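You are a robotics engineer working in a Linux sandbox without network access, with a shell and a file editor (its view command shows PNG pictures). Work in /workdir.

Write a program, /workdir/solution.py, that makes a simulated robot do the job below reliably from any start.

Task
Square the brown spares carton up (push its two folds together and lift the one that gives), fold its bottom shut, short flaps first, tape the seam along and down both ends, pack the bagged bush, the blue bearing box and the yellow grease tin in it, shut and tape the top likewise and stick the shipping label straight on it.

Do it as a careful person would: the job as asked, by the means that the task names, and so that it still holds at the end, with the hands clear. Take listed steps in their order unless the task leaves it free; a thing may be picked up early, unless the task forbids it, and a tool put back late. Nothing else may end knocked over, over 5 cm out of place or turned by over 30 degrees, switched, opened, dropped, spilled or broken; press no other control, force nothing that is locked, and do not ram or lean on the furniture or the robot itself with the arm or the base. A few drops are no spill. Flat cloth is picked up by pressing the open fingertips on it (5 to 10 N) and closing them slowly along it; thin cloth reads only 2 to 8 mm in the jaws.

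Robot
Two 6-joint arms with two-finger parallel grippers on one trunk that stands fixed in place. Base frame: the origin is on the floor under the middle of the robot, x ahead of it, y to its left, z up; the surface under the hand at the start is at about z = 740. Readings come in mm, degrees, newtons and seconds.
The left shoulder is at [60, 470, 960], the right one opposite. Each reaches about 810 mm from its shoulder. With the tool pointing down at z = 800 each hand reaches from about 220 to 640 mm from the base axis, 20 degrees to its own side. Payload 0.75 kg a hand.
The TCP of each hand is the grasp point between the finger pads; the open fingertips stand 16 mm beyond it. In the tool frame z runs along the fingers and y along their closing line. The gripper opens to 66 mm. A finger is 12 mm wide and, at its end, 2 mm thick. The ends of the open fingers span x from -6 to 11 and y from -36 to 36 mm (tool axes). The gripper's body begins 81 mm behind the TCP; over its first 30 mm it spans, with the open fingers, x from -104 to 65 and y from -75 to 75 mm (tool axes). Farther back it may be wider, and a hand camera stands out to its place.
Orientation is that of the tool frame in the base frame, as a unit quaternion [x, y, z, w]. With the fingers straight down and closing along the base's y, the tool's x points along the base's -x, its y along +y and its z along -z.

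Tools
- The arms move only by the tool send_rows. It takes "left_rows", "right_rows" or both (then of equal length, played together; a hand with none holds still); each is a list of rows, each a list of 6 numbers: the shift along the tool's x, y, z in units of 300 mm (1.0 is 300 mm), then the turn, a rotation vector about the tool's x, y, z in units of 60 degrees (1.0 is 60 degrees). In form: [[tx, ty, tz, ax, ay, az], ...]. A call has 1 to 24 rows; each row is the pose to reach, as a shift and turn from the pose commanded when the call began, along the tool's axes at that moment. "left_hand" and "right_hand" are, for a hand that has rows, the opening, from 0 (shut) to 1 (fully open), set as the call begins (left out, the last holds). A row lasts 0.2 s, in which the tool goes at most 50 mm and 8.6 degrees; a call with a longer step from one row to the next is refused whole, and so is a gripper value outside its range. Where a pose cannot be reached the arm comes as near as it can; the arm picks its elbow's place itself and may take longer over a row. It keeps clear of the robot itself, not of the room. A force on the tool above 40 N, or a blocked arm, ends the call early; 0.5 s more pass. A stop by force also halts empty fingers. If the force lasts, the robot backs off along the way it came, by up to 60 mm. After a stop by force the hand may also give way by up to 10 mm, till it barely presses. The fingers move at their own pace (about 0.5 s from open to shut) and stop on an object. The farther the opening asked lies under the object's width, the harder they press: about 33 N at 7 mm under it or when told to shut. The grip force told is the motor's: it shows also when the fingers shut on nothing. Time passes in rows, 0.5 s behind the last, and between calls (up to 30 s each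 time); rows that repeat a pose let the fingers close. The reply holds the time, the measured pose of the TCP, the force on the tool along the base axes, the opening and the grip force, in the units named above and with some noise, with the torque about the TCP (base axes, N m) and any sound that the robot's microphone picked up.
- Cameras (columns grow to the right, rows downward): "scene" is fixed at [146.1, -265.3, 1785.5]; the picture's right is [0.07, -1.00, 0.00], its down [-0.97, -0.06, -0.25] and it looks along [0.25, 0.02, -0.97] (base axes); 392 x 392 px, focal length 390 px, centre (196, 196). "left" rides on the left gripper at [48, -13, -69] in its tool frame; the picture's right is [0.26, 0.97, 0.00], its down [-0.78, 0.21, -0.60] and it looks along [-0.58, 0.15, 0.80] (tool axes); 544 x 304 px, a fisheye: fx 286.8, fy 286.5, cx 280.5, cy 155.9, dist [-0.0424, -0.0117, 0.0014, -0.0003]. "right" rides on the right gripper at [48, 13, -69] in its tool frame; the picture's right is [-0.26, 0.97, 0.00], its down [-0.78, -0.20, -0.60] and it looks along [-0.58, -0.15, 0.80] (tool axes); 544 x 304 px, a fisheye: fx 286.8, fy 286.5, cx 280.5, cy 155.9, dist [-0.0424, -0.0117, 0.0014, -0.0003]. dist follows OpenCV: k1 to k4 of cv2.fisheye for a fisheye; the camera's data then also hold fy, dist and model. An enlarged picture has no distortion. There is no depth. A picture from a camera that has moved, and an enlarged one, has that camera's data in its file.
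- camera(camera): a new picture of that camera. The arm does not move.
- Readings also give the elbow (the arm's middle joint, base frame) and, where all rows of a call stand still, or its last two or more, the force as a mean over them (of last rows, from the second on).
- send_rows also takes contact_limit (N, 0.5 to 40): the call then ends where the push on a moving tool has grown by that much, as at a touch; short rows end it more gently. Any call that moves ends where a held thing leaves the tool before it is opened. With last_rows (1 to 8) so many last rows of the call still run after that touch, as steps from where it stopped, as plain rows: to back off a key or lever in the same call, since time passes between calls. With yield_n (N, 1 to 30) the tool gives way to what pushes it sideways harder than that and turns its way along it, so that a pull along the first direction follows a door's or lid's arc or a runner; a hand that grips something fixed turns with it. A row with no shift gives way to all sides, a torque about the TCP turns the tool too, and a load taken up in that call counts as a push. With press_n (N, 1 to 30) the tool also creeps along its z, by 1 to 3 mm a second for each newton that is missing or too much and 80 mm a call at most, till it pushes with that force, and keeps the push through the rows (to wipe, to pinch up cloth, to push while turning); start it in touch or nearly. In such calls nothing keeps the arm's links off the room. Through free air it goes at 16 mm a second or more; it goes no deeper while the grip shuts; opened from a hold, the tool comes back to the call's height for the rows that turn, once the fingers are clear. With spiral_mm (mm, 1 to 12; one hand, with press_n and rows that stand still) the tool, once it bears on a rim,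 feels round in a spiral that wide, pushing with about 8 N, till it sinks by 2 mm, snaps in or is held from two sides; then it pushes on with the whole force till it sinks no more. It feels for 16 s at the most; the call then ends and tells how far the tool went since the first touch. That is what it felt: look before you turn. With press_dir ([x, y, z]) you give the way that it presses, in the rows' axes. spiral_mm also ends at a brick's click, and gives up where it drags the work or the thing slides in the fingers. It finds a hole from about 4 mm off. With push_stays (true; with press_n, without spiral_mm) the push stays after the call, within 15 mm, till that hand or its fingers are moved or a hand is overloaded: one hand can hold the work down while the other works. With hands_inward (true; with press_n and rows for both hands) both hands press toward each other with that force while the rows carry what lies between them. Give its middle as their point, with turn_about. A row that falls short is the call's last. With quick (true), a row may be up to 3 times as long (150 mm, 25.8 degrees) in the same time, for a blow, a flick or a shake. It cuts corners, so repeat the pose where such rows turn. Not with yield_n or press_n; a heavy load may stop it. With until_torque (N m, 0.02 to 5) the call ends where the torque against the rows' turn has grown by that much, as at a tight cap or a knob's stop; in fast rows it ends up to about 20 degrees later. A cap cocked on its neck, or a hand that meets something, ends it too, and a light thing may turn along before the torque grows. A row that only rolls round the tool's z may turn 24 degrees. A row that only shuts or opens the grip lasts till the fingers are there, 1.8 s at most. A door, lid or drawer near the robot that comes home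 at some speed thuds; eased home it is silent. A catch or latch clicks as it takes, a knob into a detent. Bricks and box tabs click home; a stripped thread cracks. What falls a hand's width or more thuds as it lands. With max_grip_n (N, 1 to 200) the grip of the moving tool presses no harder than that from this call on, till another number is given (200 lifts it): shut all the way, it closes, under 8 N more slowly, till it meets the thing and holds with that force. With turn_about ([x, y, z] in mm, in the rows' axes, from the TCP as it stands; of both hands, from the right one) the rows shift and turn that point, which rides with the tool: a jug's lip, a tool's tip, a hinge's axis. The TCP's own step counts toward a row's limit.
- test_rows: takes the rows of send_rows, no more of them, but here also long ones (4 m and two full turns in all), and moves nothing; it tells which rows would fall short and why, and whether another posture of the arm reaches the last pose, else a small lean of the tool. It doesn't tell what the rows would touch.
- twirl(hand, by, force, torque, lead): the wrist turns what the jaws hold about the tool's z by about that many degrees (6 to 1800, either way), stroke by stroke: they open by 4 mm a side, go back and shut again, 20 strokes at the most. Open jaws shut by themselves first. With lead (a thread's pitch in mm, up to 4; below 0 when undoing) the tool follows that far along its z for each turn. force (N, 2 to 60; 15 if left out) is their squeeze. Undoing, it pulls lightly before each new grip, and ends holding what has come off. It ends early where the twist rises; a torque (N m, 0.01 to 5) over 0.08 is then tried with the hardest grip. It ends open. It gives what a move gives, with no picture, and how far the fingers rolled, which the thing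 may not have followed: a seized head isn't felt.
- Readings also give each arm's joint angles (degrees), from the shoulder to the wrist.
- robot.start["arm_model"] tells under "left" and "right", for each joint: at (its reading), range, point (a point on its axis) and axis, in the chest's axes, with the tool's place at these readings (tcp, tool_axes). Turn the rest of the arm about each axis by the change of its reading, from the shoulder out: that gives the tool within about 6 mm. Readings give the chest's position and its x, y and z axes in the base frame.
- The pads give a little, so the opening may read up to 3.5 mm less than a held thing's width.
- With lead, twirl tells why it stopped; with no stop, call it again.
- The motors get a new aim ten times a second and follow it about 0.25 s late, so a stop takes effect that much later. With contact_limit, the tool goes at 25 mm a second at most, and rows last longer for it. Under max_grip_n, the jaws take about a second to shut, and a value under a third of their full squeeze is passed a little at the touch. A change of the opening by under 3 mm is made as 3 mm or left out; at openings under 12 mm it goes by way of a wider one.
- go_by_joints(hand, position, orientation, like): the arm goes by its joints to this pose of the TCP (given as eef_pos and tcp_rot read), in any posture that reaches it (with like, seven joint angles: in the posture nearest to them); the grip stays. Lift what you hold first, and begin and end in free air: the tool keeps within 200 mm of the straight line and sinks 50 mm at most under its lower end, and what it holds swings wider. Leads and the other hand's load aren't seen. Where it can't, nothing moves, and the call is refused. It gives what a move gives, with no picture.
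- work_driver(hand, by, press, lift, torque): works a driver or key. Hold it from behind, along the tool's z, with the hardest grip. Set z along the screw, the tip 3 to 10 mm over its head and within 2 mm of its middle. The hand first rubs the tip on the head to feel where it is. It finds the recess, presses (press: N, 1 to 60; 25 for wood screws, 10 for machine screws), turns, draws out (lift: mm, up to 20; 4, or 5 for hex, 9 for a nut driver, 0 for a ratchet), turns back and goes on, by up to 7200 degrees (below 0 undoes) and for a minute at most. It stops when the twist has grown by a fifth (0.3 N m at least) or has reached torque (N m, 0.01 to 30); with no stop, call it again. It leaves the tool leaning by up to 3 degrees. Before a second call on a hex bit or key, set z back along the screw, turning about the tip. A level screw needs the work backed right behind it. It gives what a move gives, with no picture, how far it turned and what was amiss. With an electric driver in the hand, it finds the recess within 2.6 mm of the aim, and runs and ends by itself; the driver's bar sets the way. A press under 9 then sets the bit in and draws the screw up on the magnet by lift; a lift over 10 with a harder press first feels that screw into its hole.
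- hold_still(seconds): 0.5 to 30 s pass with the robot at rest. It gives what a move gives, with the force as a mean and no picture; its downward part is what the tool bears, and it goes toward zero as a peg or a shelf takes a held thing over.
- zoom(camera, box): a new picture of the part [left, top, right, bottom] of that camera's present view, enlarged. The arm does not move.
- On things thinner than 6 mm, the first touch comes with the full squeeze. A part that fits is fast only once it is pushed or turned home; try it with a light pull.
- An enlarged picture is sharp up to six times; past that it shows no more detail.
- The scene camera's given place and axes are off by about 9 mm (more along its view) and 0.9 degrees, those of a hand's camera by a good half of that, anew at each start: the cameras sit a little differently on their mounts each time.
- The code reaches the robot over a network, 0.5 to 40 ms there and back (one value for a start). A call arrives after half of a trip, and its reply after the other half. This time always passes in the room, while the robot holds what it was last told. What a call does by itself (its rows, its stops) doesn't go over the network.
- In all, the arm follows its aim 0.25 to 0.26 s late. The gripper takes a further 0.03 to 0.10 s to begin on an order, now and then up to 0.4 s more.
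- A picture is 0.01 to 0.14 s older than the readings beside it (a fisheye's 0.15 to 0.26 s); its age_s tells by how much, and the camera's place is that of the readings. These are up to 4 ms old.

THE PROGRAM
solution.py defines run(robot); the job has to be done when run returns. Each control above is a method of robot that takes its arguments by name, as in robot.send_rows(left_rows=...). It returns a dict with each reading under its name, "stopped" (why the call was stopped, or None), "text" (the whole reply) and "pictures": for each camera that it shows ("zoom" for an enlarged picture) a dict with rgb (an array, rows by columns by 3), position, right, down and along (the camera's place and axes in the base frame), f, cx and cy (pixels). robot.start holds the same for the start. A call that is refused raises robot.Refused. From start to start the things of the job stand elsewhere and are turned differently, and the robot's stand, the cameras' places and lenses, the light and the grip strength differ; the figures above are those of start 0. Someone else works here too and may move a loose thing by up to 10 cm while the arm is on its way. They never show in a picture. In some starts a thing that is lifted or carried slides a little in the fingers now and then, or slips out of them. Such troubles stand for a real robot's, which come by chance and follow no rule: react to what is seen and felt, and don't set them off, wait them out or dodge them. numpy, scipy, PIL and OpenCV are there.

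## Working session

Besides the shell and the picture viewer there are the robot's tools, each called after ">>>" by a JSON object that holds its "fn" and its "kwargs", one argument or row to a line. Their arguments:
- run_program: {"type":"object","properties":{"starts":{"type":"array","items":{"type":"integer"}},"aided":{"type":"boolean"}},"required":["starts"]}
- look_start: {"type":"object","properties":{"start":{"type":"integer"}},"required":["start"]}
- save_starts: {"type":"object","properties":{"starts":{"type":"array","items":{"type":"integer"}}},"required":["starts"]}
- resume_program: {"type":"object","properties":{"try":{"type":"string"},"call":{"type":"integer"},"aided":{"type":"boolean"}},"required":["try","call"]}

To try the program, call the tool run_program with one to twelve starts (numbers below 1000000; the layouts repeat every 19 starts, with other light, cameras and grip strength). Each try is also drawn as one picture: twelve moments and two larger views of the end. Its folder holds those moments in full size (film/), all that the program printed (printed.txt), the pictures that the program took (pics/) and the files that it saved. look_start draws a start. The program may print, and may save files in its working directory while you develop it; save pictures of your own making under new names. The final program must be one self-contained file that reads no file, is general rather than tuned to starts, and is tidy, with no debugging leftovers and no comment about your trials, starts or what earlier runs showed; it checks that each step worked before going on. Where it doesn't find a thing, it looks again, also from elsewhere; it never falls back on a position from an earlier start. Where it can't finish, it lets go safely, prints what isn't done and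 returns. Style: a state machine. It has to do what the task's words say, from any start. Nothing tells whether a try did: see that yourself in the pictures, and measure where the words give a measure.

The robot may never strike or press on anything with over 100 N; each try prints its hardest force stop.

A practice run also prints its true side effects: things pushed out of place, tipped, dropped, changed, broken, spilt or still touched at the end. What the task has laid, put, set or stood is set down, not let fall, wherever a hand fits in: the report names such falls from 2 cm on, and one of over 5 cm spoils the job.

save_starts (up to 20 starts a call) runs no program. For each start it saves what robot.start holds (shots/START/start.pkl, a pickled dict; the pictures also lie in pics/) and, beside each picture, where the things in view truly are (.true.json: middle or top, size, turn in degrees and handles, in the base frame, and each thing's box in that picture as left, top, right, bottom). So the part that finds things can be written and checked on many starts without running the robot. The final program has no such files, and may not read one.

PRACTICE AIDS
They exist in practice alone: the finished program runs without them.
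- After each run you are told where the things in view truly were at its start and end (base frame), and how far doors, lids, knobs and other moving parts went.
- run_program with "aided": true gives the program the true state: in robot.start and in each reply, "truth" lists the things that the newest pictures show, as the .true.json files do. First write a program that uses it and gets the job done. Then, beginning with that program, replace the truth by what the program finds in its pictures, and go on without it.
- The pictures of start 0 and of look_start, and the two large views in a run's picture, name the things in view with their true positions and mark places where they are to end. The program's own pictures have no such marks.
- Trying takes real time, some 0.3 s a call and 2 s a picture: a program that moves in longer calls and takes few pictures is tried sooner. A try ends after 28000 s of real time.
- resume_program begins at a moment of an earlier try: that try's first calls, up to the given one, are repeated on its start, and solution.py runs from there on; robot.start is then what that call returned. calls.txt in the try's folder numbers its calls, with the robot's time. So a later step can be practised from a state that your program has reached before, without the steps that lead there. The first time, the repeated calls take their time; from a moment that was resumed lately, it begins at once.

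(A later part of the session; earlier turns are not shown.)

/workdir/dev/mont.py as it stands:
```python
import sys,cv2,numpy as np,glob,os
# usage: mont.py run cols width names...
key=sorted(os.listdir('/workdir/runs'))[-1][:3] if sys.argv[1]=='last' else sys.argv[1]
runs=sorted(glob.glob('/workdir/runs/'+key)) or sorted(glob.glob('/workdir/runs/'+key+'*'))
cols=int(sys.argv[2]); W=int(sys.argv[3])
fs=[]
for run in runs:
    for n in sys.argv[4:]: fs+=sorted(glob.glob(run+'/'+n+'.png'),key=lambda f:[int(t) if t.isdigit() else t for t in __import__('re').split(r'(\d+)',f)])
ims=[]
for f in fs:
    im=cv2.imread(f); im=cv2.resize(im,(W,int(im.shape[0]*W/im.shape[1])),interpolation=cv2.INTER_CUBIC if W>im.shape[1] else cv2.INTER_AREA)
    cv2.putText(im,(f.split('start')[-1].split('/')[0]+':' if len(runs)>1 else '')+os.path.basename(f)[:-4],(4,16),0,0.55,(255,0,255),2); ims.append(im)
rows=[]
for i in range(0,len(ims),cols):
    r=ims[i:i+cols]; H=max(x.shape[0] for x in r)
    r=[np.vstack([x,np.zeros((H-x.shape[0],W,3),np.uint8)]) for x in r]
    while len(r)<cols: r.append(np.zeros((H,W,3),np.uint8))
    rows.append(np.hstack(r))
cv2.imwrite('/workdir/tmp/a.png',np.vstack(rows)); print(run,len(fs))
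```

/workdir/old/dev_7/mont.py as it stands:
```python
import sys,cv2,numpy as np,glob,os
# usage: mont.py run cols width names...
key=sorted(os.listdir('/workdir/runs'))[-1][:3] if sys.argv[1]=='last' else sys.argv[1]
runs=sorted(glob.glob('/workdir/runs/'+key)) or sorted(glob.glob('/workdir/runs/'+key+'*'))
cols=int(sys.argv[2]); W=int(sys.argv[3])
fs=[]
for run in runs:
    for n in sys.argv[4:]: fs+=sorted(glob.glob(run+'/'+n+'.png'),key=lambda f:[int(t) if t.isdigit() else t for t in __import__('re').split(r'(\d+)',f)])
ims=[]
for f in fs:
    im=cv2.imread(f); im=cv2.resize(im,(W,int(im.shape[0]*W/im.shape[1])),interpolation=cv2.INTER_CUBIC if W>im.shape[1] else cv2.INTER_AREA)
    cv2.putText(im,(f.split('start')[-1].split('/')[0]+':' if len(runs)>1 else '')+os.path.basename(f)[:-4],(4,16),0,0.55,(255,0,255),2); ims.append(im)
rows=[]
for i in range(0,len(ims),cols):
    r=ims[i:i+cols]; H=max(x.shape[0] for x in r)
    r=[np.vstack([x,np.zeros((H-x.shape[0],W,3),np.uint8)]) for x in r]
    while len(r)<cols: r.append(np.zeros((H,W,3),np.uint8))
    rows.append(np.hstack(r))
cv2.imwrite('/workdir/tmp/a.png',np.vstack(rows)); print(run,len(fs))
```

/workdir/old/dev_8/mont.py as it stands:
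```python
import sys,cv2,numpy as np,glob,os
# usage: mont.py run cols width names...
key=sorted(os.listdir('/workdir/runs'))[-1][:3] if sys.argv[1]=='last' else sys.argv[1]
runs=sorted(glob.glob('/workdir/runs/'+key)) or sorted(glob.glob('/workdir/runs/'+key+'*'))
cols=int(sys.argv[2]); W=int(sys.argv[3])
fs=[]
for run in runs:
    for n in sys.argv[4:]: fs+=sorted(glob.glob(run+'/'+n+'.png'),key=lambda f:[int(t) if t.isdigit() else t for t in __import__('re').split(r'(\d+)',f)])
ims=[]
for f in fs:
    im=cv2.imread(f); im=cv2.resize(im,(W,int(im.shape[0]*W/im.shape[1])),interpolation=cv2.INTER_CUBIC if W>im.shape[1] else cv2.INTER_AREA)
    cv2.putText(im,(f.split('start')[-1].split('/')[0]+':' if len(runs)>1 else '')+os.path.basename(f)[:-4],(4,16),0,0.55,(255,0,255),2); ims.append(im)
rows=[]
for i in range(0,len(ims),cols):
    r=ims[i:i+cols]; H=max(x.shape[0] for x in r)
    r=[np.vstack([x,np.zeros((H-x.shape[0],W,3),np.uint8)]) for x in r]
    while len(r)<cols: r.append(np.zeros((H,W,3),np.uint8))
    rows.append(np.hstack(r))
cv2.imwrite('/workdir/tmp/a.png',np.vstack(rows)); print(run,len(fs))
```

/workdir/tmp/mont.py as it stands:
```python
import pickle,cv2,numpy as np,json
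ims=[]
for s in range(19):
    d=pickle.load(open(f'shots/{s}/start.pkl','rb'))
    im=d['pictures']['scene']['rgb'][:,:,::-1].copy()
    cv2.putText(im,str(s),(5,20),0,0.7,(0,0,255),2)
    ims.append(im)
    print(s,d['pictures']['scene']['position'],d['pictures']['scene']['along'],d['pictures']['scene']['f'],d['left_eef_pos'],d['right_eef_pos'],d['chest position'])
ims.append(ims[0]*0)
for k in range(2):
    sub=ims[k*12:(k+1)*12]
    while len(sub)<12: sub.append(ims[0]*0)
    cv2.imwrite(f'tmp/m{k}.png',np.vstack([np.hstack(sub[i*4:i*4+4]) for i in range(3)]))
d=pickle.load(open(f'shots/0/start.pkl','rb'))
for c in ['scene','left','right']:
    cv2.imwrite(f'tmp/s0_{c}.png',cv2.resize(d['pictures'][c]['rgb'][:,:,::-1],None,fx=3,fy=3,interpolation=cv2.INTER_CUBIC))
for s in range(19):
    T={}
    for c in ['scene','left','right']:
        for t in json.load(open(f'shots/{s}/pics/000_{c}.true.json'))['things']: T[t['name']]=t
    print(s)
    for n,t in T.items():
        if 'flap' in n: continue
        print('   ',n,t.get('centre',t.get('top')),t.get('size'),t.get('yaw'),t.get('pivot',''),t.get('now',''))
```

```bash
cd /workdir && cat dev/dry.py | head -120; ls /tmp/bash_jobs.$UID | tail -3
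```

```text
# dry.py start[,start..] [v] : solution.py against a kinematic mock and a make-believe world
import sys,pickle,os,numpy as np,json
os.environ['OMP_NUM_THREADS']='1'
def go(S,verbose):
    os.makedirs(f'/workdir/tmp/dry{S}',exist_ok=True); os.chdir(f'/workdir/tmp/dry{S}')
    ns={'__name__':'x'}; exec(compile(open('/workdir/solution.py').read(),'solution.py','exec'),ns); globals().update({k:v for k,v in ns.items() if k!='__name__'})
    st=pickle.load(open(f'/workdir/shots/{S}/start.pkl','rb')); T=pickle.load(open('/workdir/dev/layouts.pkl','rb'))[S]
    c=T['brown spares carton']; W=dict(place=V(*c['centre'][:2],c['yaw']+90))
    def rel(n,d,yaw): return T.get(n) or dict(centre=[W['place'][0]+d[0],W['place'][1]+d[1]],yaw=yaw)
    g=rel('red tape gun',(29,-421),10); W['gun']=level(*g['centre'][:2],GUN_LEVEL,g['yaw'])@shift(38,10)
    l=T['shipping label']; Lb=level(*l['centre'],l['yaw']+90)
    lf=rel('carton leaflet',(389,-105),-90); LF=level(*lf['centre'][:2],TABLE,lf['yaw']+90)
    for n in ITEMS: W[n]=level(*T[n]['centre'][:2],TABLE,wrap(T[n]['yaw'],90)*(n==BOX))
    class Mock:
        class Refused(Exception): pass
        def __init__(s): s.start=st; s.t=0; s.q={h:np.delete(V(*st[h+'_joint angles']),2) for h in HANDS}; s.n=0; s.w={h:66 for h in HANDS}
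        def rep(s,**k):
            r={'t':s.t,'stopped':None,'text':'','pictures':dict(st['pictures'],zoom=st['pictures']['scene'])}; s.n+=1
            for h in HANDS:
                r[h+'_joint angles']=np.insert(s.q[h]+sag(s.q[h]),2,0).tolist(); r[h+'_force']=[0,0,0]; r[h+'_torque']=[0,0,0]; r[h+'_grip_width']=s.w[h]; r[h+'_eef_pos']=forward(h,s.q[h])[:3,3]
            return r
        def send_rows(s,**k):
            for h in HANDS:
                if h+'_hand' in k: s.w[h]=66*k[h+'_hand']
                if h+'_rows' in k:
                    T0=forward(h,s.q[h]); n=len(k[h+'_rows'])
                    for r in k[h+'_rows']:
                        qs=inverse(h,T0@small(V(*r)*np.repeat([300,60],3)))
                        q=min(qs,key=lambda q:np.abs(q-s.q[h]).sum())
                        if np.abs(q-s.q[h]).max()>25: ns['say']('BIG STEP',s.n,h,s.q[h].round(),q.round())
                        s.q[h]=q
            s.t+=0.2*n+0.5; return s.rep()
        def go_by_joints(s,hand,like,**k): s.q[hand]=np.delete(V(*like),2); s.t+=2.5; return s.rep()
        def __getattr__(s,k): return lambda **kw:s.rep()
    J=ns['Job']; ex=ns['expect']
    def expect(c,t):
        if any(w in t for w in('reach','clear way','no room','suits','no way')): ex(c,t)
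    def drag(rig,place,goal,blocks,f=ns['drag_flat']): goal=f(rig,place,goal,blocks); W['place']=goal+V(2,-2,0.5); return goal
    def carry(s,hand,name,target,f=J.carry): f(s,hand,name,target); W[name]=target
    def release_gun(rig,gun,grip=GRIP,f=ns['release_gun']): f(rig,gun,grip); W['gun']=gun
    def pop(rig,flat,f=ns['pop_open']):
        with suppress(Trouble): f(rig,flat)
        return flat@shift(y=8)
    def crease(rig,stance,*a,f=ns['crease_short_flap']): f(rig,stance,*a); W['drift']=level(4,-2,0,2.5)
    def stance(v,guess,top,folds,tipped): return guess@W.pop('drift',np.eye(4)),tipped
    def table(views):
        return V([W['edge'],-900],[W['edge']+650,-900],[W['edge']+650,max(280,*[W[n][1,3]+50 for n in ITEMS])],[W['edge'],max(280,*[W[n][1,3]+50 for n in ITEMS])])
    W['edge']=W['place'][0]-190
    ns.update(expect=expect,drag_flat=drag,release_gun=release_gun,pop_open=pop,crease_short_flap=crease,PICS=False,CACHE=False,CK=[],calibrate=lambda *a:None,find_table=table,flat_carton=lambda v:W['place'],
        find_leaflet=lambda v,l:[apply(LF,V(-96,y,0))[:2] for y in range(-180,181,60)],find_gun=lambda v,t:W['gun'],find_item=lambda v,n,*a,**k:W[n],gun_in_hand=lambda v,t,g:g,
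        find_label=lambda v,f,*a:Lb if abs(f[2,3]-815)<1 else f,find_tube=lambda v,p,a:V(*p,85),find_stance=stance,find_packed=lambda v,n,s:W[n] if in_carton(W[n]) else None,spot_red=lambda v,t:apply(W['gun'],GUN_MIDDLE),taped=lambda *a:1,save=lambda *a:None)
    J.carry=carry; ns['Stroke'].felt=lambda s,side:5.2
    exec(open('/workdir/dev/drypatch.py').read(),ns,dict(W=W))
    m=Mock(); ns['run'](m); ns['LOG'].close(); L=open('log.txt').read().splitlines()
    keys=('CHOSE drag','ASTRAY','LABEL plan','WHY','TROUBLE','END','PLAN','ASIDE','BIG','STANCE plan','Trace','  File','NUDGE')
    return '\n'.join(['---- %d'%S]+[l[:200] for l in L if (verbose and not l.startswith('#')) or l.startswith(keys) or 'Error' in l])
if __name__=='__main__':
    from multiprocessing import Pool
    import io,contextlib
    Ss=list(range(19)) if sys.argv[1]=='all' else [int(s) for s in sys.argv[1].split(',')]
    sys.stdout.flush(); out=sys.stdout; sys.stdout=open(os.devnull,'w')
    with Pool(2,maxtasksperchild=1) as p:
        for r in p.starmap(go,[(S,len(sys.argv)>2) for S in Ss],1): print(r,file=out,flush=True)
097a847ea6e5
d7690f91e502
```

```bash
cd /workdir && cat dev/p6_find.py
```

```text
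# ---------------------------------------------------------------- finding things
# A stance is a pose on the table under the standing carton's middle: x across the seam, y along it to the left.
# The pose of a thing to pack lies under its middle, the label's in its middle with x away from the robot.
# The gun's lies in its roll's middle: x runs to the roller's end, z is up while it lies on the table.

BOX, TIN, BUSH = 'blue bearing box', 'yellow grease tin', 'bagged bush'
ITEMS = {BUSH: (42, 40), BOX: (52, 22), TIN: (50, 30)}  # width, height
FLOOR = 2 * CARD
# their places in the carton: clear of the short flaps' sweep, and turned so that the hand has the most room between the walls
BERTHS = {BUSH: level(-28, 31, FLOOR, 127.5), BOX: level(30, 0, FLOOR, 315), TIN: level(-28, -36, FLOOR, 232.5)}
LABEL, FEEDER_HEIGHT = V(114, 76), 75.0
GUN_LEVEL, GUN_MIDDLE = TABLE + 29, V(-30, -10, 0)
GUN_HUB, GUN_ROLL = drum_faces(35.8, 23.4, 24.2), drum_faces(53.1, -24, 24.6)
GUN_BAR = box_faces((-189, -37.5, -14), (-61.3, -16.5, 13.5))
GUN_RED = {True: np.vstack([GUN_HUB, GUN_BAR]), False: np.vstack([-GUN_HUB, GUN_BAR])}  # as seen from above, or not
GUN_HANDLE = V(-125, -27, 0)
# how the gun may lie: as it should, on its back, and on either edge
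GUN_RESTS = [shift(z=z) @ turn(y=-pitch) @ turn(x=roll) for z, pitch, roll in ((29, 0, 0), (29.4, 3.8, 180), (53, 21.2, -90), (59.4, 6.7, 90))]
ROOM = shift(450, -250, 0), 760, 1400  # where the table may be: middle, length, width


def share_in(values, inner, outer, step):
    """For each place of a grid, the mean of the values in a ring round it."""
    reach = int(outer / step)
    distance = np.hypot(*np.mgrid[-reach:reach + 1, -reach:reach + 1]) * step
    ring = (distance >= inner) & (distance <= outer)
    return cv2.filter2D(values, -1, ring / ring.sum(), borderType=cv2.BORDER_CONSTANT)


def find_table(views):
    """The table's outline, from the mat that these pictures show."""
    points = grid(shift(z=TABLE) @ ROOM[0], *ROOM[1:], 8)
    mat = opened(np.any([view.at(points, 'mat') > 0.5 for view in views], axis=0))
    mat &= patches(grown(mat, 7))[0]
    return cv2.convexHull(points[mat][:, :2].astype(np.float32))[:, 0].astype(float)


def inside(outline, points):
    """How far each point lies inside a convex outline."""
    along = np.roll(outline, -1, 0) - outline
    inward = np.c_[-along[:, 1], along[:, 0]] / norm(along, axis=1, keepdims=True)
    return (np.asarray(points)[..., :2] @ inward.T - (outline * inward).sum(1)).min(-1)


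def find_leaflet(view, label):
    """The foot of the white leaflet behind the carton, as points from right to left."""
    points = grid(level(700, -300), 440, 800, 5)
    white = opened(view.at(points, 'white', 'pale') > 0.5, 5) & (norm(view.project(points) - view.project(label[:3, 3]), axis=2) > 36)
    large = np.any([part for part in patches(white) if part.sum() > 500] + [white & False], axis=0)
    strips = [points[large & (np.abs(points[..., 1] - y) < 30)] for y in range(-660, 60, 60)]
    return [V(strip[:, 0].min(), y) for strip, y in zip(strips, range(-660, 60, 60)) if len(strip)]


def leaflet_blocks(foot):
    """The leaflet that leans back from this foot line, as an obstacle."""
    if len(foot) < 2:
        return []
    foot = np.array(foot)
    front = foot[foot[:, 0] < foot[:, 0].min() + 45]
    yaw = np.clip(-bearing([1, np.polyfit(front[:, 1], front[:, 0], 1)[0]]), -15, 15) if len(front) > 3 else 0
    frame = level(front[:, 0].mean(), front[:, 1].mean(), TABLE, yaw)
    return [block(frame @ turn(y=20) @ shift(40, 0, 140), 100, max(np.ptp(front[:, 1]) + 100, 520), 300)]


def spot_item(view, name, points, allowed):
    """The place in a grid (3 mm apart) that looks most like the thing; None if none does."""
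    def share(inner, outer, *colours):
        return share_in(view.at(points, *colours), inner, outer, 3)

    sight = points.mean((0, 1)) - view.pose[:3, 3]
    radius, slant = ITEMS[name][0] / 2, min(ITEMS[name][1] / 2 * norm(sight[:2]) / abs(sight[2]), 30)
    ring = radius + 9 + 0.7 * slant, radius + 20 + 0.7 * slant
    if name == BUSH:
        like = (share(0, radius, 'pale') > 0.3) & (share(0, 45, 'blue', 'yellow') < 0.02) & (share(*ring, 'pale') < 0.2)
    else:
        like = share(0, radius, 'blue' if name == BOX else 'yellow') > 0.15
    score = share(0, radius, 'bright', 'blue') * (like & allowed & (share(*ring, 'mat') > (0.5 if name == BUSH else 0.25)))
    best = points.reshape(-1, 3)[score.argmax()]
    near = (score > score.max() - 0.1) & (norm(points - best, axis=2) < radius + 2 * slant)
    return points[near].mean(0) if score.max() > 0.45 else None


def find_item(view, name, table, near=None):
    width, height = ITEMS[name]
    area = (shift(z=TABLE) @ ROOM[0], *ROOM[1:]) if near is None else (level(*near[:2, 3]), 330, 330)
    points = grid(shift(z=height / 2) @ area[0], *area[1:], 3)
    spot = spot_item(view, name, points, inside(table, points) > 15)
    if spot is None:
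        return None
    half, rays = width / 2, view.outline(['bright', 'blue'], ['mat'], 3000)
    towards = apply(inv(view.pose), spot)
    rays = rays[norm(np.cross(rays, towards), axis=1) < half + 22][:150]
    shape = box_faces((-half, -half, 0), (half, half, height)) if name == BOX else drum_faces(half, 0, height)
    if len(rays) < 20:
        return level(*spot[:2])
    fits = []
    for yaw in (0, 30, 60) if name == BOX else (0,):
        change, _, share = robust_fit(lambda v: view.misses(rays, level(*spot[:2] + v[:2], TABLE, yaw + v[2]), shape) - v[3],
                                      (6, 6, 20 if name == BOX else 0.01, 1))
        fits.append((share, level(*spot[:2] + change[:2], TABLE, yaw + change[2])))
    share, pose = max(fits, key=lambda fit: fit[0])
    return pose if share > 0.35 else level(*spot[:2])


def find_packed(view, name, stance):
    """The thing's pose in the open carton; None if it is not seen there."""
    points = grid(stance @ shift(z=FLOOR + 0.75 * ITEMS[name][1]), WIDTH, LENGTH, 3)
    own, blue = (share_in(view.at(points, colour), 0, 21, 3) for colour in ({BUSH: 'pale', BOX: 'blue', TIN: 'yellow'}[name], 'blue'))
    score = own * (blue < 0.01) - 0.3 if name == BUSH else own
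    best = points.reshape(-1, 3)[score.argmax()]
    spot = points[(score > score.max() - 0.1) & (norm(points - best, axis=2) < 30)].mean(0)
    return level(*spot[:2], TABLE + FLOOR, heading(stance @ BERTHS[name])) if score.max() > 0.2 else None


def spot_red(view, table):
    """The middle of what is red on the table, as the tape gun is; None if nothing is."""
    points = grid(shift(z=GUN_LEVEL + 15) @ ROOM[0], *ROOM[1:], 6)
    parts = [points[part] for part in patches(opened((view.at(points, 'red') > 0.5) & (inside(table, points) > 0), 2)) if part.sum() > 20]
    return np.vstack([part for part in parts if norm(part.mean(0) - parts[0].mean(0)) < 200]).mean(0) if parts else None


def lies_flat(gun):
    return gun[2, 2] > 0.9


def find_gun(view, table):
    """The gun's pose, in the rest that fits its colours and their outlines best; None if none fits."""
    marks = V(*[GUN_HANDLE + x * X for x in range(-56, 57, 16)], *[V(cos(a), sin(a), 0) * 44 for a in range(30, 151, 30)])
    red, roll = view.outline(['red'], ['mat', 'tape', 'yellow'], 200), view.outline(['tape'], ['mat'], 50)

    def misses(pose):
        return np.r_[view.misses(red, pose, GUN_RED[apply(inv(pose), view.pose[:3, 3])[2] > 0]), view.misses(roll, pose, GUN_ROLL)]

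    best = 1.35, None
    for rest in GUN_RESTS:
        handle = apply(rest, GUN_HANDLE)
        seat, spots = shift(*-handle[:2]) @ rest, grid(shift(z=TABLE) @ ROOM[0], *ROOM[1:], 6).reshape(-1, 3)
        spots = spots[(view.at(spots + handle[2] * Z, 'red') > 0.5) & (inside(table, spots) > -120)]
        if len(spots) > 10:
            points = spots[:, None, None] + V(*(apply(turn(z=yaw) @ seat, marks) for yaw in range(0, 360, 5)))
            score = np.dstack([view.at(points[:, :, :8], 'red'), view.at(points[:, :, 8:], 'tape', 'yellow', 'red')]).mean(2)
            spot, yaw = np.unravel_index(score.argmax(), score.shape)
            start = level(*spots[spot], 5 * yaw)
            change, _, share = robust_fit(lambda v: misses(start @ level(*v[:2], 0, v[2]) @ seat) - v[3], (10, 10, 6, 0.7))
            say('      rest %.2f %.2f' % (score.max(), share))  # DEV
            merit = score.max() + share + 0.1 * lies_flat(rest)
            if merit > best[0]:
                best = merit, start @ level(*change[:2], 0, change[2]) @ seat
    return best[1]


def gun_in_hand(view, tool, grip):
    """The hand's pose on the gun, from the hub, the handle's front and the roll that its camera shows; None if they are not near."""
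    outlines = ((view.outline(['red'], most=3000), GUN_HUB, 100), (view.outline(['red'], ['tape', 'card'], 3000), GUN_BAR, 40),
                (view.outline(['tape', 'card'], ['mat', 'pale'], 3000), GUN_ROLL, 100))
    parts = [(rays[np.abs(view.misses(rays, tool @ inv(grip), shape)) < 45][:most], shape) for rays, shape, most in outlines]
    if sum(len(rays) for rays, _ in parts) < 60:
        return None
    change, _, share = robust_fit(lambda v: np.concatenate([view.misses(rays, tool @ small(v) @ inv(grip), shape) for rays, shape in parts]),
                                  (4, 2.5, 3, 0.5, 5, 0.5), 30)
    return grip @ inv(small(change)) if share > 0.25 else None


def find_label(view, frame, length, width, slack=6):
    """The label, where it lies in the xy plane of the frame; its size may seem off by the slack."""
    for step in (3, 1):
        points = grid(np.eye(4), length, width, step)
        white = ndimage.binary_fill_holes(grown(view.at(apply(frame, points), 'white') > 0.4, 3))
        parts = [part for part in patches(opened(white, 24 // step))
                 if np.abs(np.sort(rectangle(points[part])[1])[::-1] - 2 * step - LABEL).max() < slack + 3 * step]
        if not parts:
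            return None
        middle, size, yaw = rectangle(points[parts[0]])
        if step == 1:  # the line between its long edges tells its turn best
            spine = V(*(row[on][[0, -1]].mean(0) for row, on in zip(points, parts[0]) if on.any()))[18:-18]
            middle[1], yaw = spine[:, 1].mean(), bearing([1, np.polyfit(spine[:, 0], spine[:, 1], 1)[0]])
        frame, length, width = frame @ level(*middle, 0, wrap(yaw + 90 * (size[0] < size[1]), 180)), 170, 120
    return frame


def find_tube(view, place, angles):
    """x, y, yaw and corner angle of the carton that lies near this place; None if it is not seen."""
    rays, fits = view.card_outline(), []
    for angle in angles:
        guess = V(*place[:3], angle)
        change, _, share = robust_fit(lambda v: view.misses(rays, lying(*guess + v), panels(angle + v[3])), (25, 25, 6, 15), 30)
        fits.append((share, guess + change))
    share, found = max(fits, key=lambda fit: fit[0])
    return found if share > 0.55 and len(rays) > 100 else None


def extents(top, folds, tipped):
    """How far the carton reaches from its walls' middle toward the robot, away from it, down and up, if it is tipped so about its length."""
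    below, above = top - SHUT_END, OPEN_END if min(folds) < 80 else SHUT_END
    return {0: (BACK, BACK, below, above), -90: (above, below, BACK, BACK), 90: (below, above, BACK, BACK), -180: (BACK, BACK, above, below)}[tipped]


def find_stance(view, guess, top, folds, tipped):
    """The stance of the carton that is expected near the guess in this posture, and how far it is tipped; None if it is not seen."""
    lower = OPEN if top == TALL else (90,) * 4
    rays, loose = view.card_outline(), np.where(np.less(folds, 45), 6, 0.01)

    def fit(start, tipping):
        seat = shift(z=extents(top, folds, tipping)[2]) @ turn(y=tipping) @ turn(z=90)
        change, _, share = robust_fit(lambda v: view.misses(rays, start @ level(*v[:2], 0, v[2]) @ seat, panels(90 + v[3], folds + v[4:], lower)),
                                      (25, 25, 10, 3, *loose), 30)
        return share - 0.07 * (tipping != tipped), start @ level(*change[:2], 0, change[2]), tipping

    if len(rays) < 100:
        return None
    fits = [fit(guess, tipped)]
    if fits[0][0] < 0.7:
        fits += [fit(guess @ level(70 * cos(a), 70 * sin(a), 0, yaw), tipped) for a in range(0, 360, 60) for yaw in (-15, 15)]
    if fits[0][0] < 0.92:
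        postures = {0, -90} if extents(top, folds, 0)[2] == extents(top, folds, 0)[3] else {0, -90, -180, 90}
        fits += [fit(guess @ shift(x), other) for other in postures - {tipped} for x in (0, -50, 50)]
    share, stance, tipping = max(fits, key=lambda entry: entry[0])
    say('   STANCE', stance[:2, 3], round(heading(stance), 1), 'share %.2f' % share, len(rays), 'TIPPED %d' % tipping if tipping else '')  # DEV
    return (stance, tipping) if share > (0.5 if tipping == tipped else 0.65) else None


def taped(view, frame, length):
    """The share of a line along the frame's x axis that is yellower than the card beside it."""
    yellow = view.sample(np.log(view.image[..., 0] / view.image[..., 2]), grid(frame, length, 120, 4))
    return np.mean(np.median(yellow[:, 12:19], axis=1) - np.median(np.c_[yellow[:, :5], yellow[:, -5:]], axis=1) > 0.17)
```

```bash
cd /workdir && for s in 0 1 2 3 4 5 6 7 8 9 10 11 12 13 14 15 16 17 18; do echo -n "$s: "; grep -h -E "^(END|TROUBLE|BIG)" tmp/dry$s/log.txt | tr '\n' ' ' | cut -c1-200; echo; done; echo; grep -n -E "TROUBLE|END|NUDGE|stopped|rest " runs/091_start37/log.txt | head -30 | cut -c1-200; ls runs/091_start37 | grep -E "^v" | tail -30 | tr '\n' ' '
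```

```text
0: END t 800 calls 497 [] {} 

1: END t 854 calls 534 [] {} 

2: END t 881 calls 562 [] {} 

3: END t 883 calls 568 [] {} 

4: END t 842 calls 537 [] {} 

5: END t 807 calls 501 [] {} 

6: END t 828 calls 519 [] {} 

7: END t 800 calls 497 [] {} 

8: END t 834 calls 518 [] {} 

9: END t 803 calls 498 [] {} 

10: END t 866 calls 538 [] {} 

11: END t 913 calls 568 [] {} 

12: END t 880 calls 568 [] {} 

13: END t 799 calls 498 [] {} 

14: END t 822 calls 513 [] {} 

15: END t 909 calls 589 [] {} 

16: END t 821 calls 515 [] {} 

17: END t 832 calls 517 [] {} 

18: END t 880 calls 566 [] {} 


6:      rest 0.38 0.43
7:      rest 0.40 0.43
8:      rest 0.54 0.39
9:      rest 0.54 0.96
11:      rest 1.00 0.94
12:      rest 0.92 0.62
13:      rest 1.00 0.52
14:      rest 0.99 0.27
16:      rest 1.00 0.90
17:      rest 0.74 0.63
18:      rest 1.00 0.30
19:      rest 1.00 0.24
28:      rest 1.00 0.90
29:      rest 0.72 0.62
30:      rest 1.00 0.28
31:      rest 1.00 0.23
34:NUDGE [ 436.3 -475.8] 5 [0. 0. 1.] -> [ 420. -580.] 10
40:      rest 1.00 0.95
41:      rest 1.00 0.64
42:      rest 1.00 0.34
43:      rest 1.00 0.34
142:  STOP #176 stopped in row 2 (right hand): the held thing left the tool; the commanded pose is now the measured one
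149:  STOP #185 stopped in row 2 (right hand): the held thing left the tool; the commanded pose is now the measured one
156:      rest 1.00 0.93
157:      rest 1.00 0.63
158:      rest 1.00 0.37
159:      rest 1.00 0.26
183:      rest 1.00 0.96
184:      rest 1.00 0.64
185:      rest 1.00 0.38
v827r.pkl v827r.png v830r.pkl v830r.png v833r.pkl v833r.png v836r.pkl v836r.png v839r.pkl v839r.png v843r.pkl v843r.png v847z.pkl v847z.png v848s.pkl v848s.png v852r.pkl v852r.png v855r.pkl v855r.png v858r.pkl v858r.png v861r.pkl v861r.png v864r.pkl v864r.png v867r.pkl v867r.png v871r.pkl v871r.png 
```

```bash
cd /workdir && cat dev/p4_plan.py
```

```text
# ---------------------------------------------------------------- keeping clear of things

HULL = V(*[(x, y, -96, 14) for x in (7, -7) for y in (63, -63)], [0, 28, -97, 23], [0, -28, -97, 23], [0, 0, -135, 32], [0, 0, -168, 33], [0, 0, -200, 38],
         [-70, 0, -135, 24], [-40, 0, -135, 20], [48, 0, -75, 20],
         *[(-92, y, z, 13) for y in (10, -10) for z in (-117, -153)])  # the hand as balls: x, y, z, radius
PARK = {'left': shift(280, 470, 1050) @ DOWN, 'right': shift(170, -720, 1050) @ DOWN}


def block(pose, *size):
    """An obstacle about this pose: a box by its three sizes, or a drum by its width and height."""
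    return inv(pose), V(*size) / 2


TABLE_TOP, TRUNK = block(shift(400, 0, TABLE - 500), 3000, 3000, 1000), block(shift(-72, 0, 800), 500, 1210, 64)


def gap(balls, blocks):
    """Least distance between the balls (x, y, z and maybe a radius) and the blocks."""
    least = np.inf
    for frame, half in blocks:
        p = np.abs(apply(frame, balls[:, :3]))
        p = (p if len(half) == 3 else np.c_[norm(p[:, :2], axis=1), p[:, 2]]) - half
        least = min(least, (norm(np.maximum(p, 0), axis=1) + np.minimum(p.max(1), 0) - balls[:, 3:].sum(1)).min())
    return least


def apart(some, others):
    return (norm(some[:, None, :3] - others[:, :3], axis=2) - some[:, None, 3] - others[:, 3]).min()


def carried(pose, balls):
    return np.c_[apply(pose, balls[:, :3]), balls[:, 3:]]


def skin(quads, step=30):
    """Points all over the quads, as balls of no size."""
    rows = [np.linspace(a + (d - a) * t, b + (c - b) * t, int(norm(b - a) / step) + 2)
            for a, b, c, d in quads for t in np.linspace(0, 1, int(norm(d - a) / step) + 2)]
    return np.pad(np.vstack(rows), ((0, 0), (0, 1)))


def hand_hull(tool, opening=66):
    """Balls that fill the hand; the last four are its fingertips."""
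    fingers = [(2, side * (opening / 2 + radius * 0.6), z, radius)
               for z, radius in ((-58, 19), (-32, 14), (-10, 9), (8, 6)) for side in (1, -1)]
    return carried(tool, np.vstack([HULL, fingers]))


def hull(arm, q, opening):
    """Balls that fill the load, the forearm and the hand at these joint readings."""
    _, elbow, fore, _, tool = links(arm.hand, q + arm.offset)
    forearm = np.c_[np.linspace(elbow[:3, 3], fore[:3, 3], 6), np.full(6, 38)]
    return np.vstack([carried(tool, arm.load), forearm, hand_hull(tool, opening)]) + np.r_[arm.base, 0]


def dense(way, step=35, swing=10):
    out = [way[0]]
    for A, B in zip(way, way[1:]):
        leg = local(A, B)
        count = int(max(norm(leg[:3]) / step, norm(leg[3:]) / swing)) + 1
        out += [A @ small(leg * j / count) for j in range(1, count + 1)]
    return out


def follow(arm, way, start):
    """The joints all along the way; None where the arm falls short."""
    path = [start]
    for T in dense(way):
        path.append(arm.solve(T, path[-1], 4))
        if path[-1] is None:
            return None
    return np.array(path[1:])


def rate(arm, way, blocks, opening=66, start=None):
    """How awkward the way is in the arm's best posture for it, and the joints at its start."""
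    best = np.inf, None
    for path in (follow(arm, way, q) for q in (arm.postures(way[0]) if start is None else [start])):
        if path is not None:
            balls = np.array([hull(arm, q, opening) for q in path])
            room = min(gap(balls.reshape(-1, 4), [TRUNK, *blocks]), gap(balls[:, len(arm.load):-4].reshape(-1, 4), [TABLE_TOP]))
            jolt = np.abs(np.diff(path, axis=0)).max(initial=0)
            cost = (2 * jolt + 2 * max(0, 25 - np.abs(path[:, 4]).min()) + max(0, 20 - min(map(margin, path)))
                    + 2 * max(0, 32 - path[:, 2].min()) + 0.05 * np.abs(path[:, 3:]).mean(0).sum() + 4 * max(0, 20 - room))
            if room > 0 and jolt < 60 and cost < best[0]:
                best = cost, path[0]
    return best


def best_of(arm, make, options, blocks, opening=66, dislike=lambda *option: 0):
    """Of the ways make(*option), the least awkward: its cost, its option and the joints at its start."""
    rated = [(rate(arm, make(*option), blocks, opening), option) for option in options]
    return min(((cost + dislike(*option), option, q) for (cost, q), option in rated), key=lambda entry: entry[0])


def choose(arm, make, *terms):
    cost, option, q = best_of(arm, make, *terms)
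    expect(q is not None, f'the {arm.hand} arm finds no clear way to do it')
    say('CHOSE', arm.hand, make.__qualname__.replace('.<locals>', ''), V(*option), round(cost), q.round())  # DEV
    return option, q


def choose_both(rig, make, options, blocks):
    """The options of the least awkward ways make(hand, option) on which the shut hands keep apart; the joints at their starts."""
    rated = [[(*rate(rig.arm[hand], make(hand, option), blocks, 0), option) for option in options[hand]] for hand in HANDS]
    best = np.inf, None
    for left, right in itertools.product(*rated):
        ways = make('left', left[2]), make('right', right[2])
        room = min(apart(hand_hull(A, 0), hand_hull(B, 0)) for A, B in itertools.zip_longest(*ways, fillvalue=ways[1][-1]))
        cost = left[0] + right[0] + 3 * max(0, 20 - room)
        if room > 3 and cost < best[0]:
            best = cost, (left, right)
    expect(best[1], 'the arms find no clear way to do it')
    say('CHOSE both', round(best[0]), *[(round(e[0]), e[2], e[1].round()) for e in best[1]])  # DEV
    return ({hand: entry[i] for hand, entry in zip(HANDS, best[1])} for i in (2, 1))


def parked(arm):
    return arm.solve(PARK[arm.hand], V(0, 0, 90, 0, 90, 0))


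def travel(rig, hand, q, blocks):
    """Go through free air to the joint readings q, by way of higher places where needed."""
    arm, other = rig.arm[hand], rig.arm[HANDS[hand == 'left']]
    other = hull(other, other.read, rig.width(other.hand))

    def room(a, b):
        balls = np.vstack([hull(arm, a + (b - a) * t, rig.width(hand))
                           for t in np.linspace(0, 1, int(np.abs(b - a).max() / 8) + 3)[1:-1]])
        return min(gap(balls, [TABLE_TOP, TRUNK, *blocks]), apart(balls, other))

    def raised(p, by):
        return V(p[0], max(p[1] - by, -60), *p[2:])

    here, park = arm.goal, parked(arm)
    if np.abs(q - here).max() < 1:
        return
    routes = [[q]] + [[raised(p, by), q] for by in (15, 30) for p in (here, q)]
    routes += [[raised(here, by), raised(q, by), q] for by in (15, 30, 45)] + [[park, q], [raised(here, 30), park, raised(q, 30), q]]
    best = None
    for route in routes:
        least = min(room(a, b) for a, b in zip([here] + route, route))
        if best is None or least > best[0] + 3:
            best = least, route
        if least > 20:
            break
    if best[0] < 15: say('TRAVEL', hand, 'room', round(best[0]), len(best[1]))  # DEV
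    expect(best[0] > 0, f'the {hand} arm finds no clear way there')
    for p in best[1]:
        rig.jump(hand, p)


def withdraw(rig, hand, by=70):
    """Take the hand off whatever it touches."""
    here = rig.aim(hand)
    for T in (shift(z=by) @ here @ shift(z=-20), shift(z=by / 2) @ here @ shift(z=-by / 2), here @ shift(z=-by)):
        with suppress(Trouble):
            return rig.move({hand: T}, step=15, push={hand: NO_PUSH})


def aimed(hand, T, target, distance, sight=SIGHT):
    """The pose T, shifted so that the hand's camera has the target in clear view at this distance."""
    return shift(*target - apply(T, LENS[hand][:3, 3] + sight[hand] * distance)) @ T


def look_from(rig, hand, target, directions, distance, blocks, sight=SIGHT):
    """A picture of the target from the hand's camera, along one of the directions."""
    def make(roll, *direction):
        tool = facing((0, 0, 0), direction, V(cos(roll), sin(roll), 0)) @ inv(facing((0, 0, 0), sight[hand], Y))
        return [aimed(hand, tool, target, distance, sight)]

    _, q = choose(rig.arm[hand], make, [(roll, *d) for roll in range(0, 360, 30) for d in directions], blocks)
    travel(rig, hand, q, blocks)
    rig.grip({hand: 66}, 2)
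    return rig.see(hand)
```

```bash
cd /workdir && grep -v "rest " runs/091_start37/log.txt | grep -v "^#" | tail -60 | cut -c1-190; cat runs/091_start37/printed.txt | tail -12 | cut -c1-200
```

```text
   STANCE [ 355.6 -187.3] 28.6 share 0.78 400 
   stance err [ 2.3 -0.7  0.6]
   TRUTH  carton@[ 430 -147  792] y-62.0 t90 pe gun@[ 305 -748  776] y107.0 t106
CHOSE right look_from.make [150.    0.3   0.5  -1. ] 5 [64. 40. 41.  8. 90.  0.]
CHOSE right look_from.make [90.   0.3 -0.5 -1. ] 6 [  6. -14. 117. -14.  84.  13.]
CHOSE right look_from.make [90.   0.3  0.5 -1. ] 7 [39. 45. 37. 30. 83. 27.]
CHOSE right look_from.make [120.    0.3   0.5  -1. ] 5 [ 43.  -7. 111.  23.  68.  -5.]
CHOSE right look_from.make [90.   0.4  0.  -1. ] 5 [ 9. -2. 99. 10. 81.  4.]
CHOSE right look_from.make [30.   0.3 -0.5 -1. ] 4 [-56. -24. 125.  10.  70.  -3.]
CHOSE right look_from.make [60.   0.3  0.5 -1. ] 7 [69. 36. 58. 20. 47. 83.]
TROUBLE ready_gun the tape gun is not to be seen | seek:2065 < locate_gun:2104 < ready_gun:2323
== ready_gun #762 t 1291
   STANCE [ 355.5 -187.5] 28.6 share 0.78 400 
   stance err [ 2.1 -0.8  0.6]
   TRUTH  carton@[ 430 -147  792] y-62.0 t90 pe gun@[ 305 -748  776] y107.0 t106
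CHOSE right look_from.make [150.    0.3   0.5  -1. ] 5 [64. 40. 41.  8. 90.  0.]
CHOSE right look_from.make [90.   0.3 -0.5 -1. ] 6 [  6. -14. 117. -14.  84.  13.]
CHOSE right look_from.make [90.   0.3  0.5 -1. ] 7 [39. 45. 37. 30. 83. 27.]
CHOSE right look_from.make [120.    0.3   0.5  -1. ] 5 [ 43.  -7. 111.  23.  68.  -5.]
CHOSE right look_from.make [90.   0.4  0.  -1. ] 5 [ 9. -2. 99. 10. 81.  4.]
CHOSE right look_from.make [30.   0.3 -0.5 -1. ] 4 [-56. -24. 125.  10.  70.  -3.]
CHOSE right look_from.make [60.   0.3  0.5 -1. ] 7 [69. 36. 58. 20. 47. 83.]
TROUBLE ready_gun the tape gun is not to be seen | seek:2065 < locate_gun:2104 < ready_gun:2323
== ready_gun #790 t 1341
   STANCE [ 355.5 -187.5] 28.5 share 0.79 400 
   stance err [ 2.1 -0.8  0.5]
   TRUTH  carton@[ 430 -147  792] y-62.0 t90 pe gun@[ 305 -748  776] y107.0 t106
CHOSE right look_from.make [150.    0.3   0.5  -1. ] 5 [64. 40. 41.  8. 90.  0.]
CHOSE right look_from.make [90.   0.3 -0.5 -1. ] 6 [  6. -14. 117. -14.  84.  13.]
CHOSE right look_from.make [90.   0.3  0.5 -1. ] 7 [39. 45. 37. 30. 83. 27.]
CHOSE right look_from.make [120.    0.3   0.5  -1. ] 5 [ 43.  -7. 111.  23.  68.  -5.]
CHOSE right look_from.make [90.   0.4  0.  -1. ] 5 [ 9. -2. 99. 10. 81.  4.]
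CHOSE right look_from.make [30.   0.3 -0.5 -1. ] 4 [-56. -24. 125.  10.  70.  -3.]
CHOSE right look_from.make [60.   0.3  0.5 -1. ] 7 [69. 36. 58. 20. 47. 83.]
TROUBLE ready_gun the tape gun is not to be seen | seek:2065 < locate_gun:2104 < ready_gun:2323
== ready_gun #818 t 1391
   STANCE [ 355.5 -187.5] 28.5 share 0.78 400 
   stance err [ 2.  -0.8  0.5]
   TRUTH  carton@[ 430 -147  792] y-62.0 t90 pe gun@[ 305 -748  776] y107.0 t106
CHOSE right look_from.make [150.    0.3   0.5  -1. ] 5 [64. 40. 41.  8. 90.  0.]
CHOSE right look_from.make [90.   0.3 -0.5 -1. ] 6 [  6. -14. 117. -14.  84.  13.]
CHOSE right look_from.make [90.   0.3  0.5 -1. ] 7 [39. 45. 37. 30. 83. 27.]
CHOSE right look_from.make [120.    0.3   0.5  -1. ] 5 [ 43.  -7. 111.  23.  68.  -5.]
CHOSE right look_from.make [90.   0.4  0.  -1. ] 5 [ 9. -2. 99. 10. 81.  4.]
CHOSE right look_from.make [30.   0.3 -0.5 -1. ] 4 [-56. -24. 125.  10.  70.  -3.]
CHOSE right look_from.make [60.   0.3  0.5 -1. ] 7 [69. 36. 58. 20. 47. 83.]
TROUBLE ready_gun the tape gun is not to be seen | seek:2065 < locate_gun:2104 < ready_gun:2323
== ready_gun #846 t 1441
   STANCE [ 355.4 -187.6] 28.5 share 0.77 400 
   stance err [ 1.9 -0.8  0.5]
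   TRUTH  carton@[ 430 -147  792] y-62.0 t90 pe gun@[ 305 -748  776] y107.0 t106
CHOSE right look_from.make [150.    0.3   0.5  -1. ] 5 [64. 40. 41.  8. 90.  0.]
CHOSE right look_from.make [90.   0.3 -0.5 -1. ] 6 [  6. -14. 117. -14.  84.  13.]
CHOSE right look_from.make [90.   0.3  0.5 -1. ] 7 [39. 45. 37. 30. 83. 27.]
CHOSE right look_from.make [120.    0.3   0.5  -1. ] 5 [ 43.  -7. 111.  23.  68.  -5.]
CHOSE right look_from.make [90.   0.4  0.  -1. ] 5 [ 9. -2. 99. 10. 81.  4.]
CHOSE right look_from.make [30.   0.3 -0.5 -1. ] 4 [-56. -24. 125.  10.  70.  -3.]
CHOSE right look_from.make [60.   0.3  0.5 -1. ] 7 [69. 36. 58. 20. 47. 83.]
TROUBLE ready_gun the tape gun is not to be seen | seek:2065 < locate_gun:2104 < ready_gun:2323
END t 1491 calls 874 ['shut and tape its top', 'stick the label on'] {'take_gun': 2, 'pack': 1, 'place_gun': 5, 'ready_gun': 5}
take_gun: stopped in row 8 (right hand): the held thing left the tool; the commanded pose is now the measured one
place_gun: the tape gun is not to be seen
place_gun: the tape gun is not to be seen
place_gun: the tape gun is not to be seen
place_gun: the tape gun is not to be seen
place_gun: the tape gun is not to be seen
ready_gun: the tape gun is not to be seen
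ready_gun: the tape gun is not to be seen
ready_gun: the tape gun is not to be seen
ready_gun: the tape gun is not to be seen
ready_gun: the tape gun is not to be seen
Not done: shut and tape its top; stick the label on
```

```bash
cd /workdir && python3 dev/mont.py 091_start37 3 450 v848s v852r v855r v864r v867r v871r; sed -n '1,60p' dev/lib.py | cut -c1-220
```

```text
/workdir/runs/091_start37 6
import glob,pickle,json,time,os,sys
for f in sorted(glob.glob('/workdir/dev/p[0-9]_*.py')): exec(compile(open(f).read(),f,'exec'))
np.set_printoptions(precision=1, suppress=True, linewidth=200)
say=print
h_=open('/workdir/dev/harness.py').read(); exec(h_[h_.index('def pack'):h_.index('def save')])
def load(f): return unpack(pickle.load(open(f,'rb')))
def truth(s):
    T={}
    for c in ('left','right','scene'): T.update({t['name']:t for t in json.load(open(f'/workdir/shots/{s}/pics/000_{c}.true.json'))['things']})
    return T
def trueplace(T):
    for n,off in (('left wall',V(0,35)),('back wall',V(0,-170))):
        t=T.get('brown spares carton '+n)
        if t:
            yaw=bearing(-V(*t['axis'])); return V(*(V(*t['centre'][:2])-turn(z=yaw)[:2,:2]@off),yaw)
def ortho(v,z,x0,x1,y0,y1,k=3,T=np.eye(4)):
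    xs=np.arange(x0,x1,1/k); ys=np.arange(y1,y0,-1/k)
    P=np.stack([*np.meshgrid(xs,ys),np.full((len(ys),len(xs)),z)],-1)
    u=v.project(apply(T,P)).astype(np.float32)-0.5
    im=cv2.remap(v.rgb[:,:,::-1],u[...,0],u[...,1],cv2.INTER_CUBIC).copy()
    for x in range(int(np.ceil(x0/20))*20,x1,20):
        cv2.line(im,(int((x-x0)*k),0),(int((x-x0)*k),8),(255,255,255)); cv2.putText(im,str(x),(int((x-x0)*k)-10,20),0,0.33,(255,255,255))
        for y in range(int(np.ceil(y0/20))*20,y1,20):
            cv2.circle(im,(int((x-x0)*k),int((y1-y)*k)),1,(255,255,255),-1)
    for y in range(int(np.ceil(y0/20))*20,y1,20): cv2.putText(im,str(y),(0,int((y1-y)*k)+4),0,0.33,(255,255,255))
    return im
def why(arm,way,blocks,opening=66):
    way=dense(way); out=[]
    for first in inverse(arm.hand,way[0]):
        path=[first]
        for i,T in enumerate(way):
            q=arm.solve(T,path[-1],-90)
            if q is None: out.append('reach@%d/%d'%(i,len(way))); break
            path.append(q)
        else:
            path=np.array(path[1:]); G=np.array([[gap(hull(arm,q,opening)[len(arm.load):-4],[TABLE_TOP])]+[gap(hull(arm,q,opening),[b]) for b in [TRUNK]+blocks] for q in path]); i,j=np.unravel_index(G.argmin(),G.shape)
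            m=np.minimum(path-LIMITS[:,0],LIMITS[:,1]-path); a,b=np.unravel_index(m.argmin(),m.shape)
            out.append('room %.0f(b%d@%d/%d) jolt %.0f@%d marg %.0f(q%d@%d) q5 %.0f q3 %.0f'%(G.min(),j,i,len(way),np.abs(np.diff(path,axis=0)).max(initial=0),np.abs(np.diff(path,axis=0)).max(1,initial=0).argmax() if len
    return ' | '.join(out) or 'reach@0'
```

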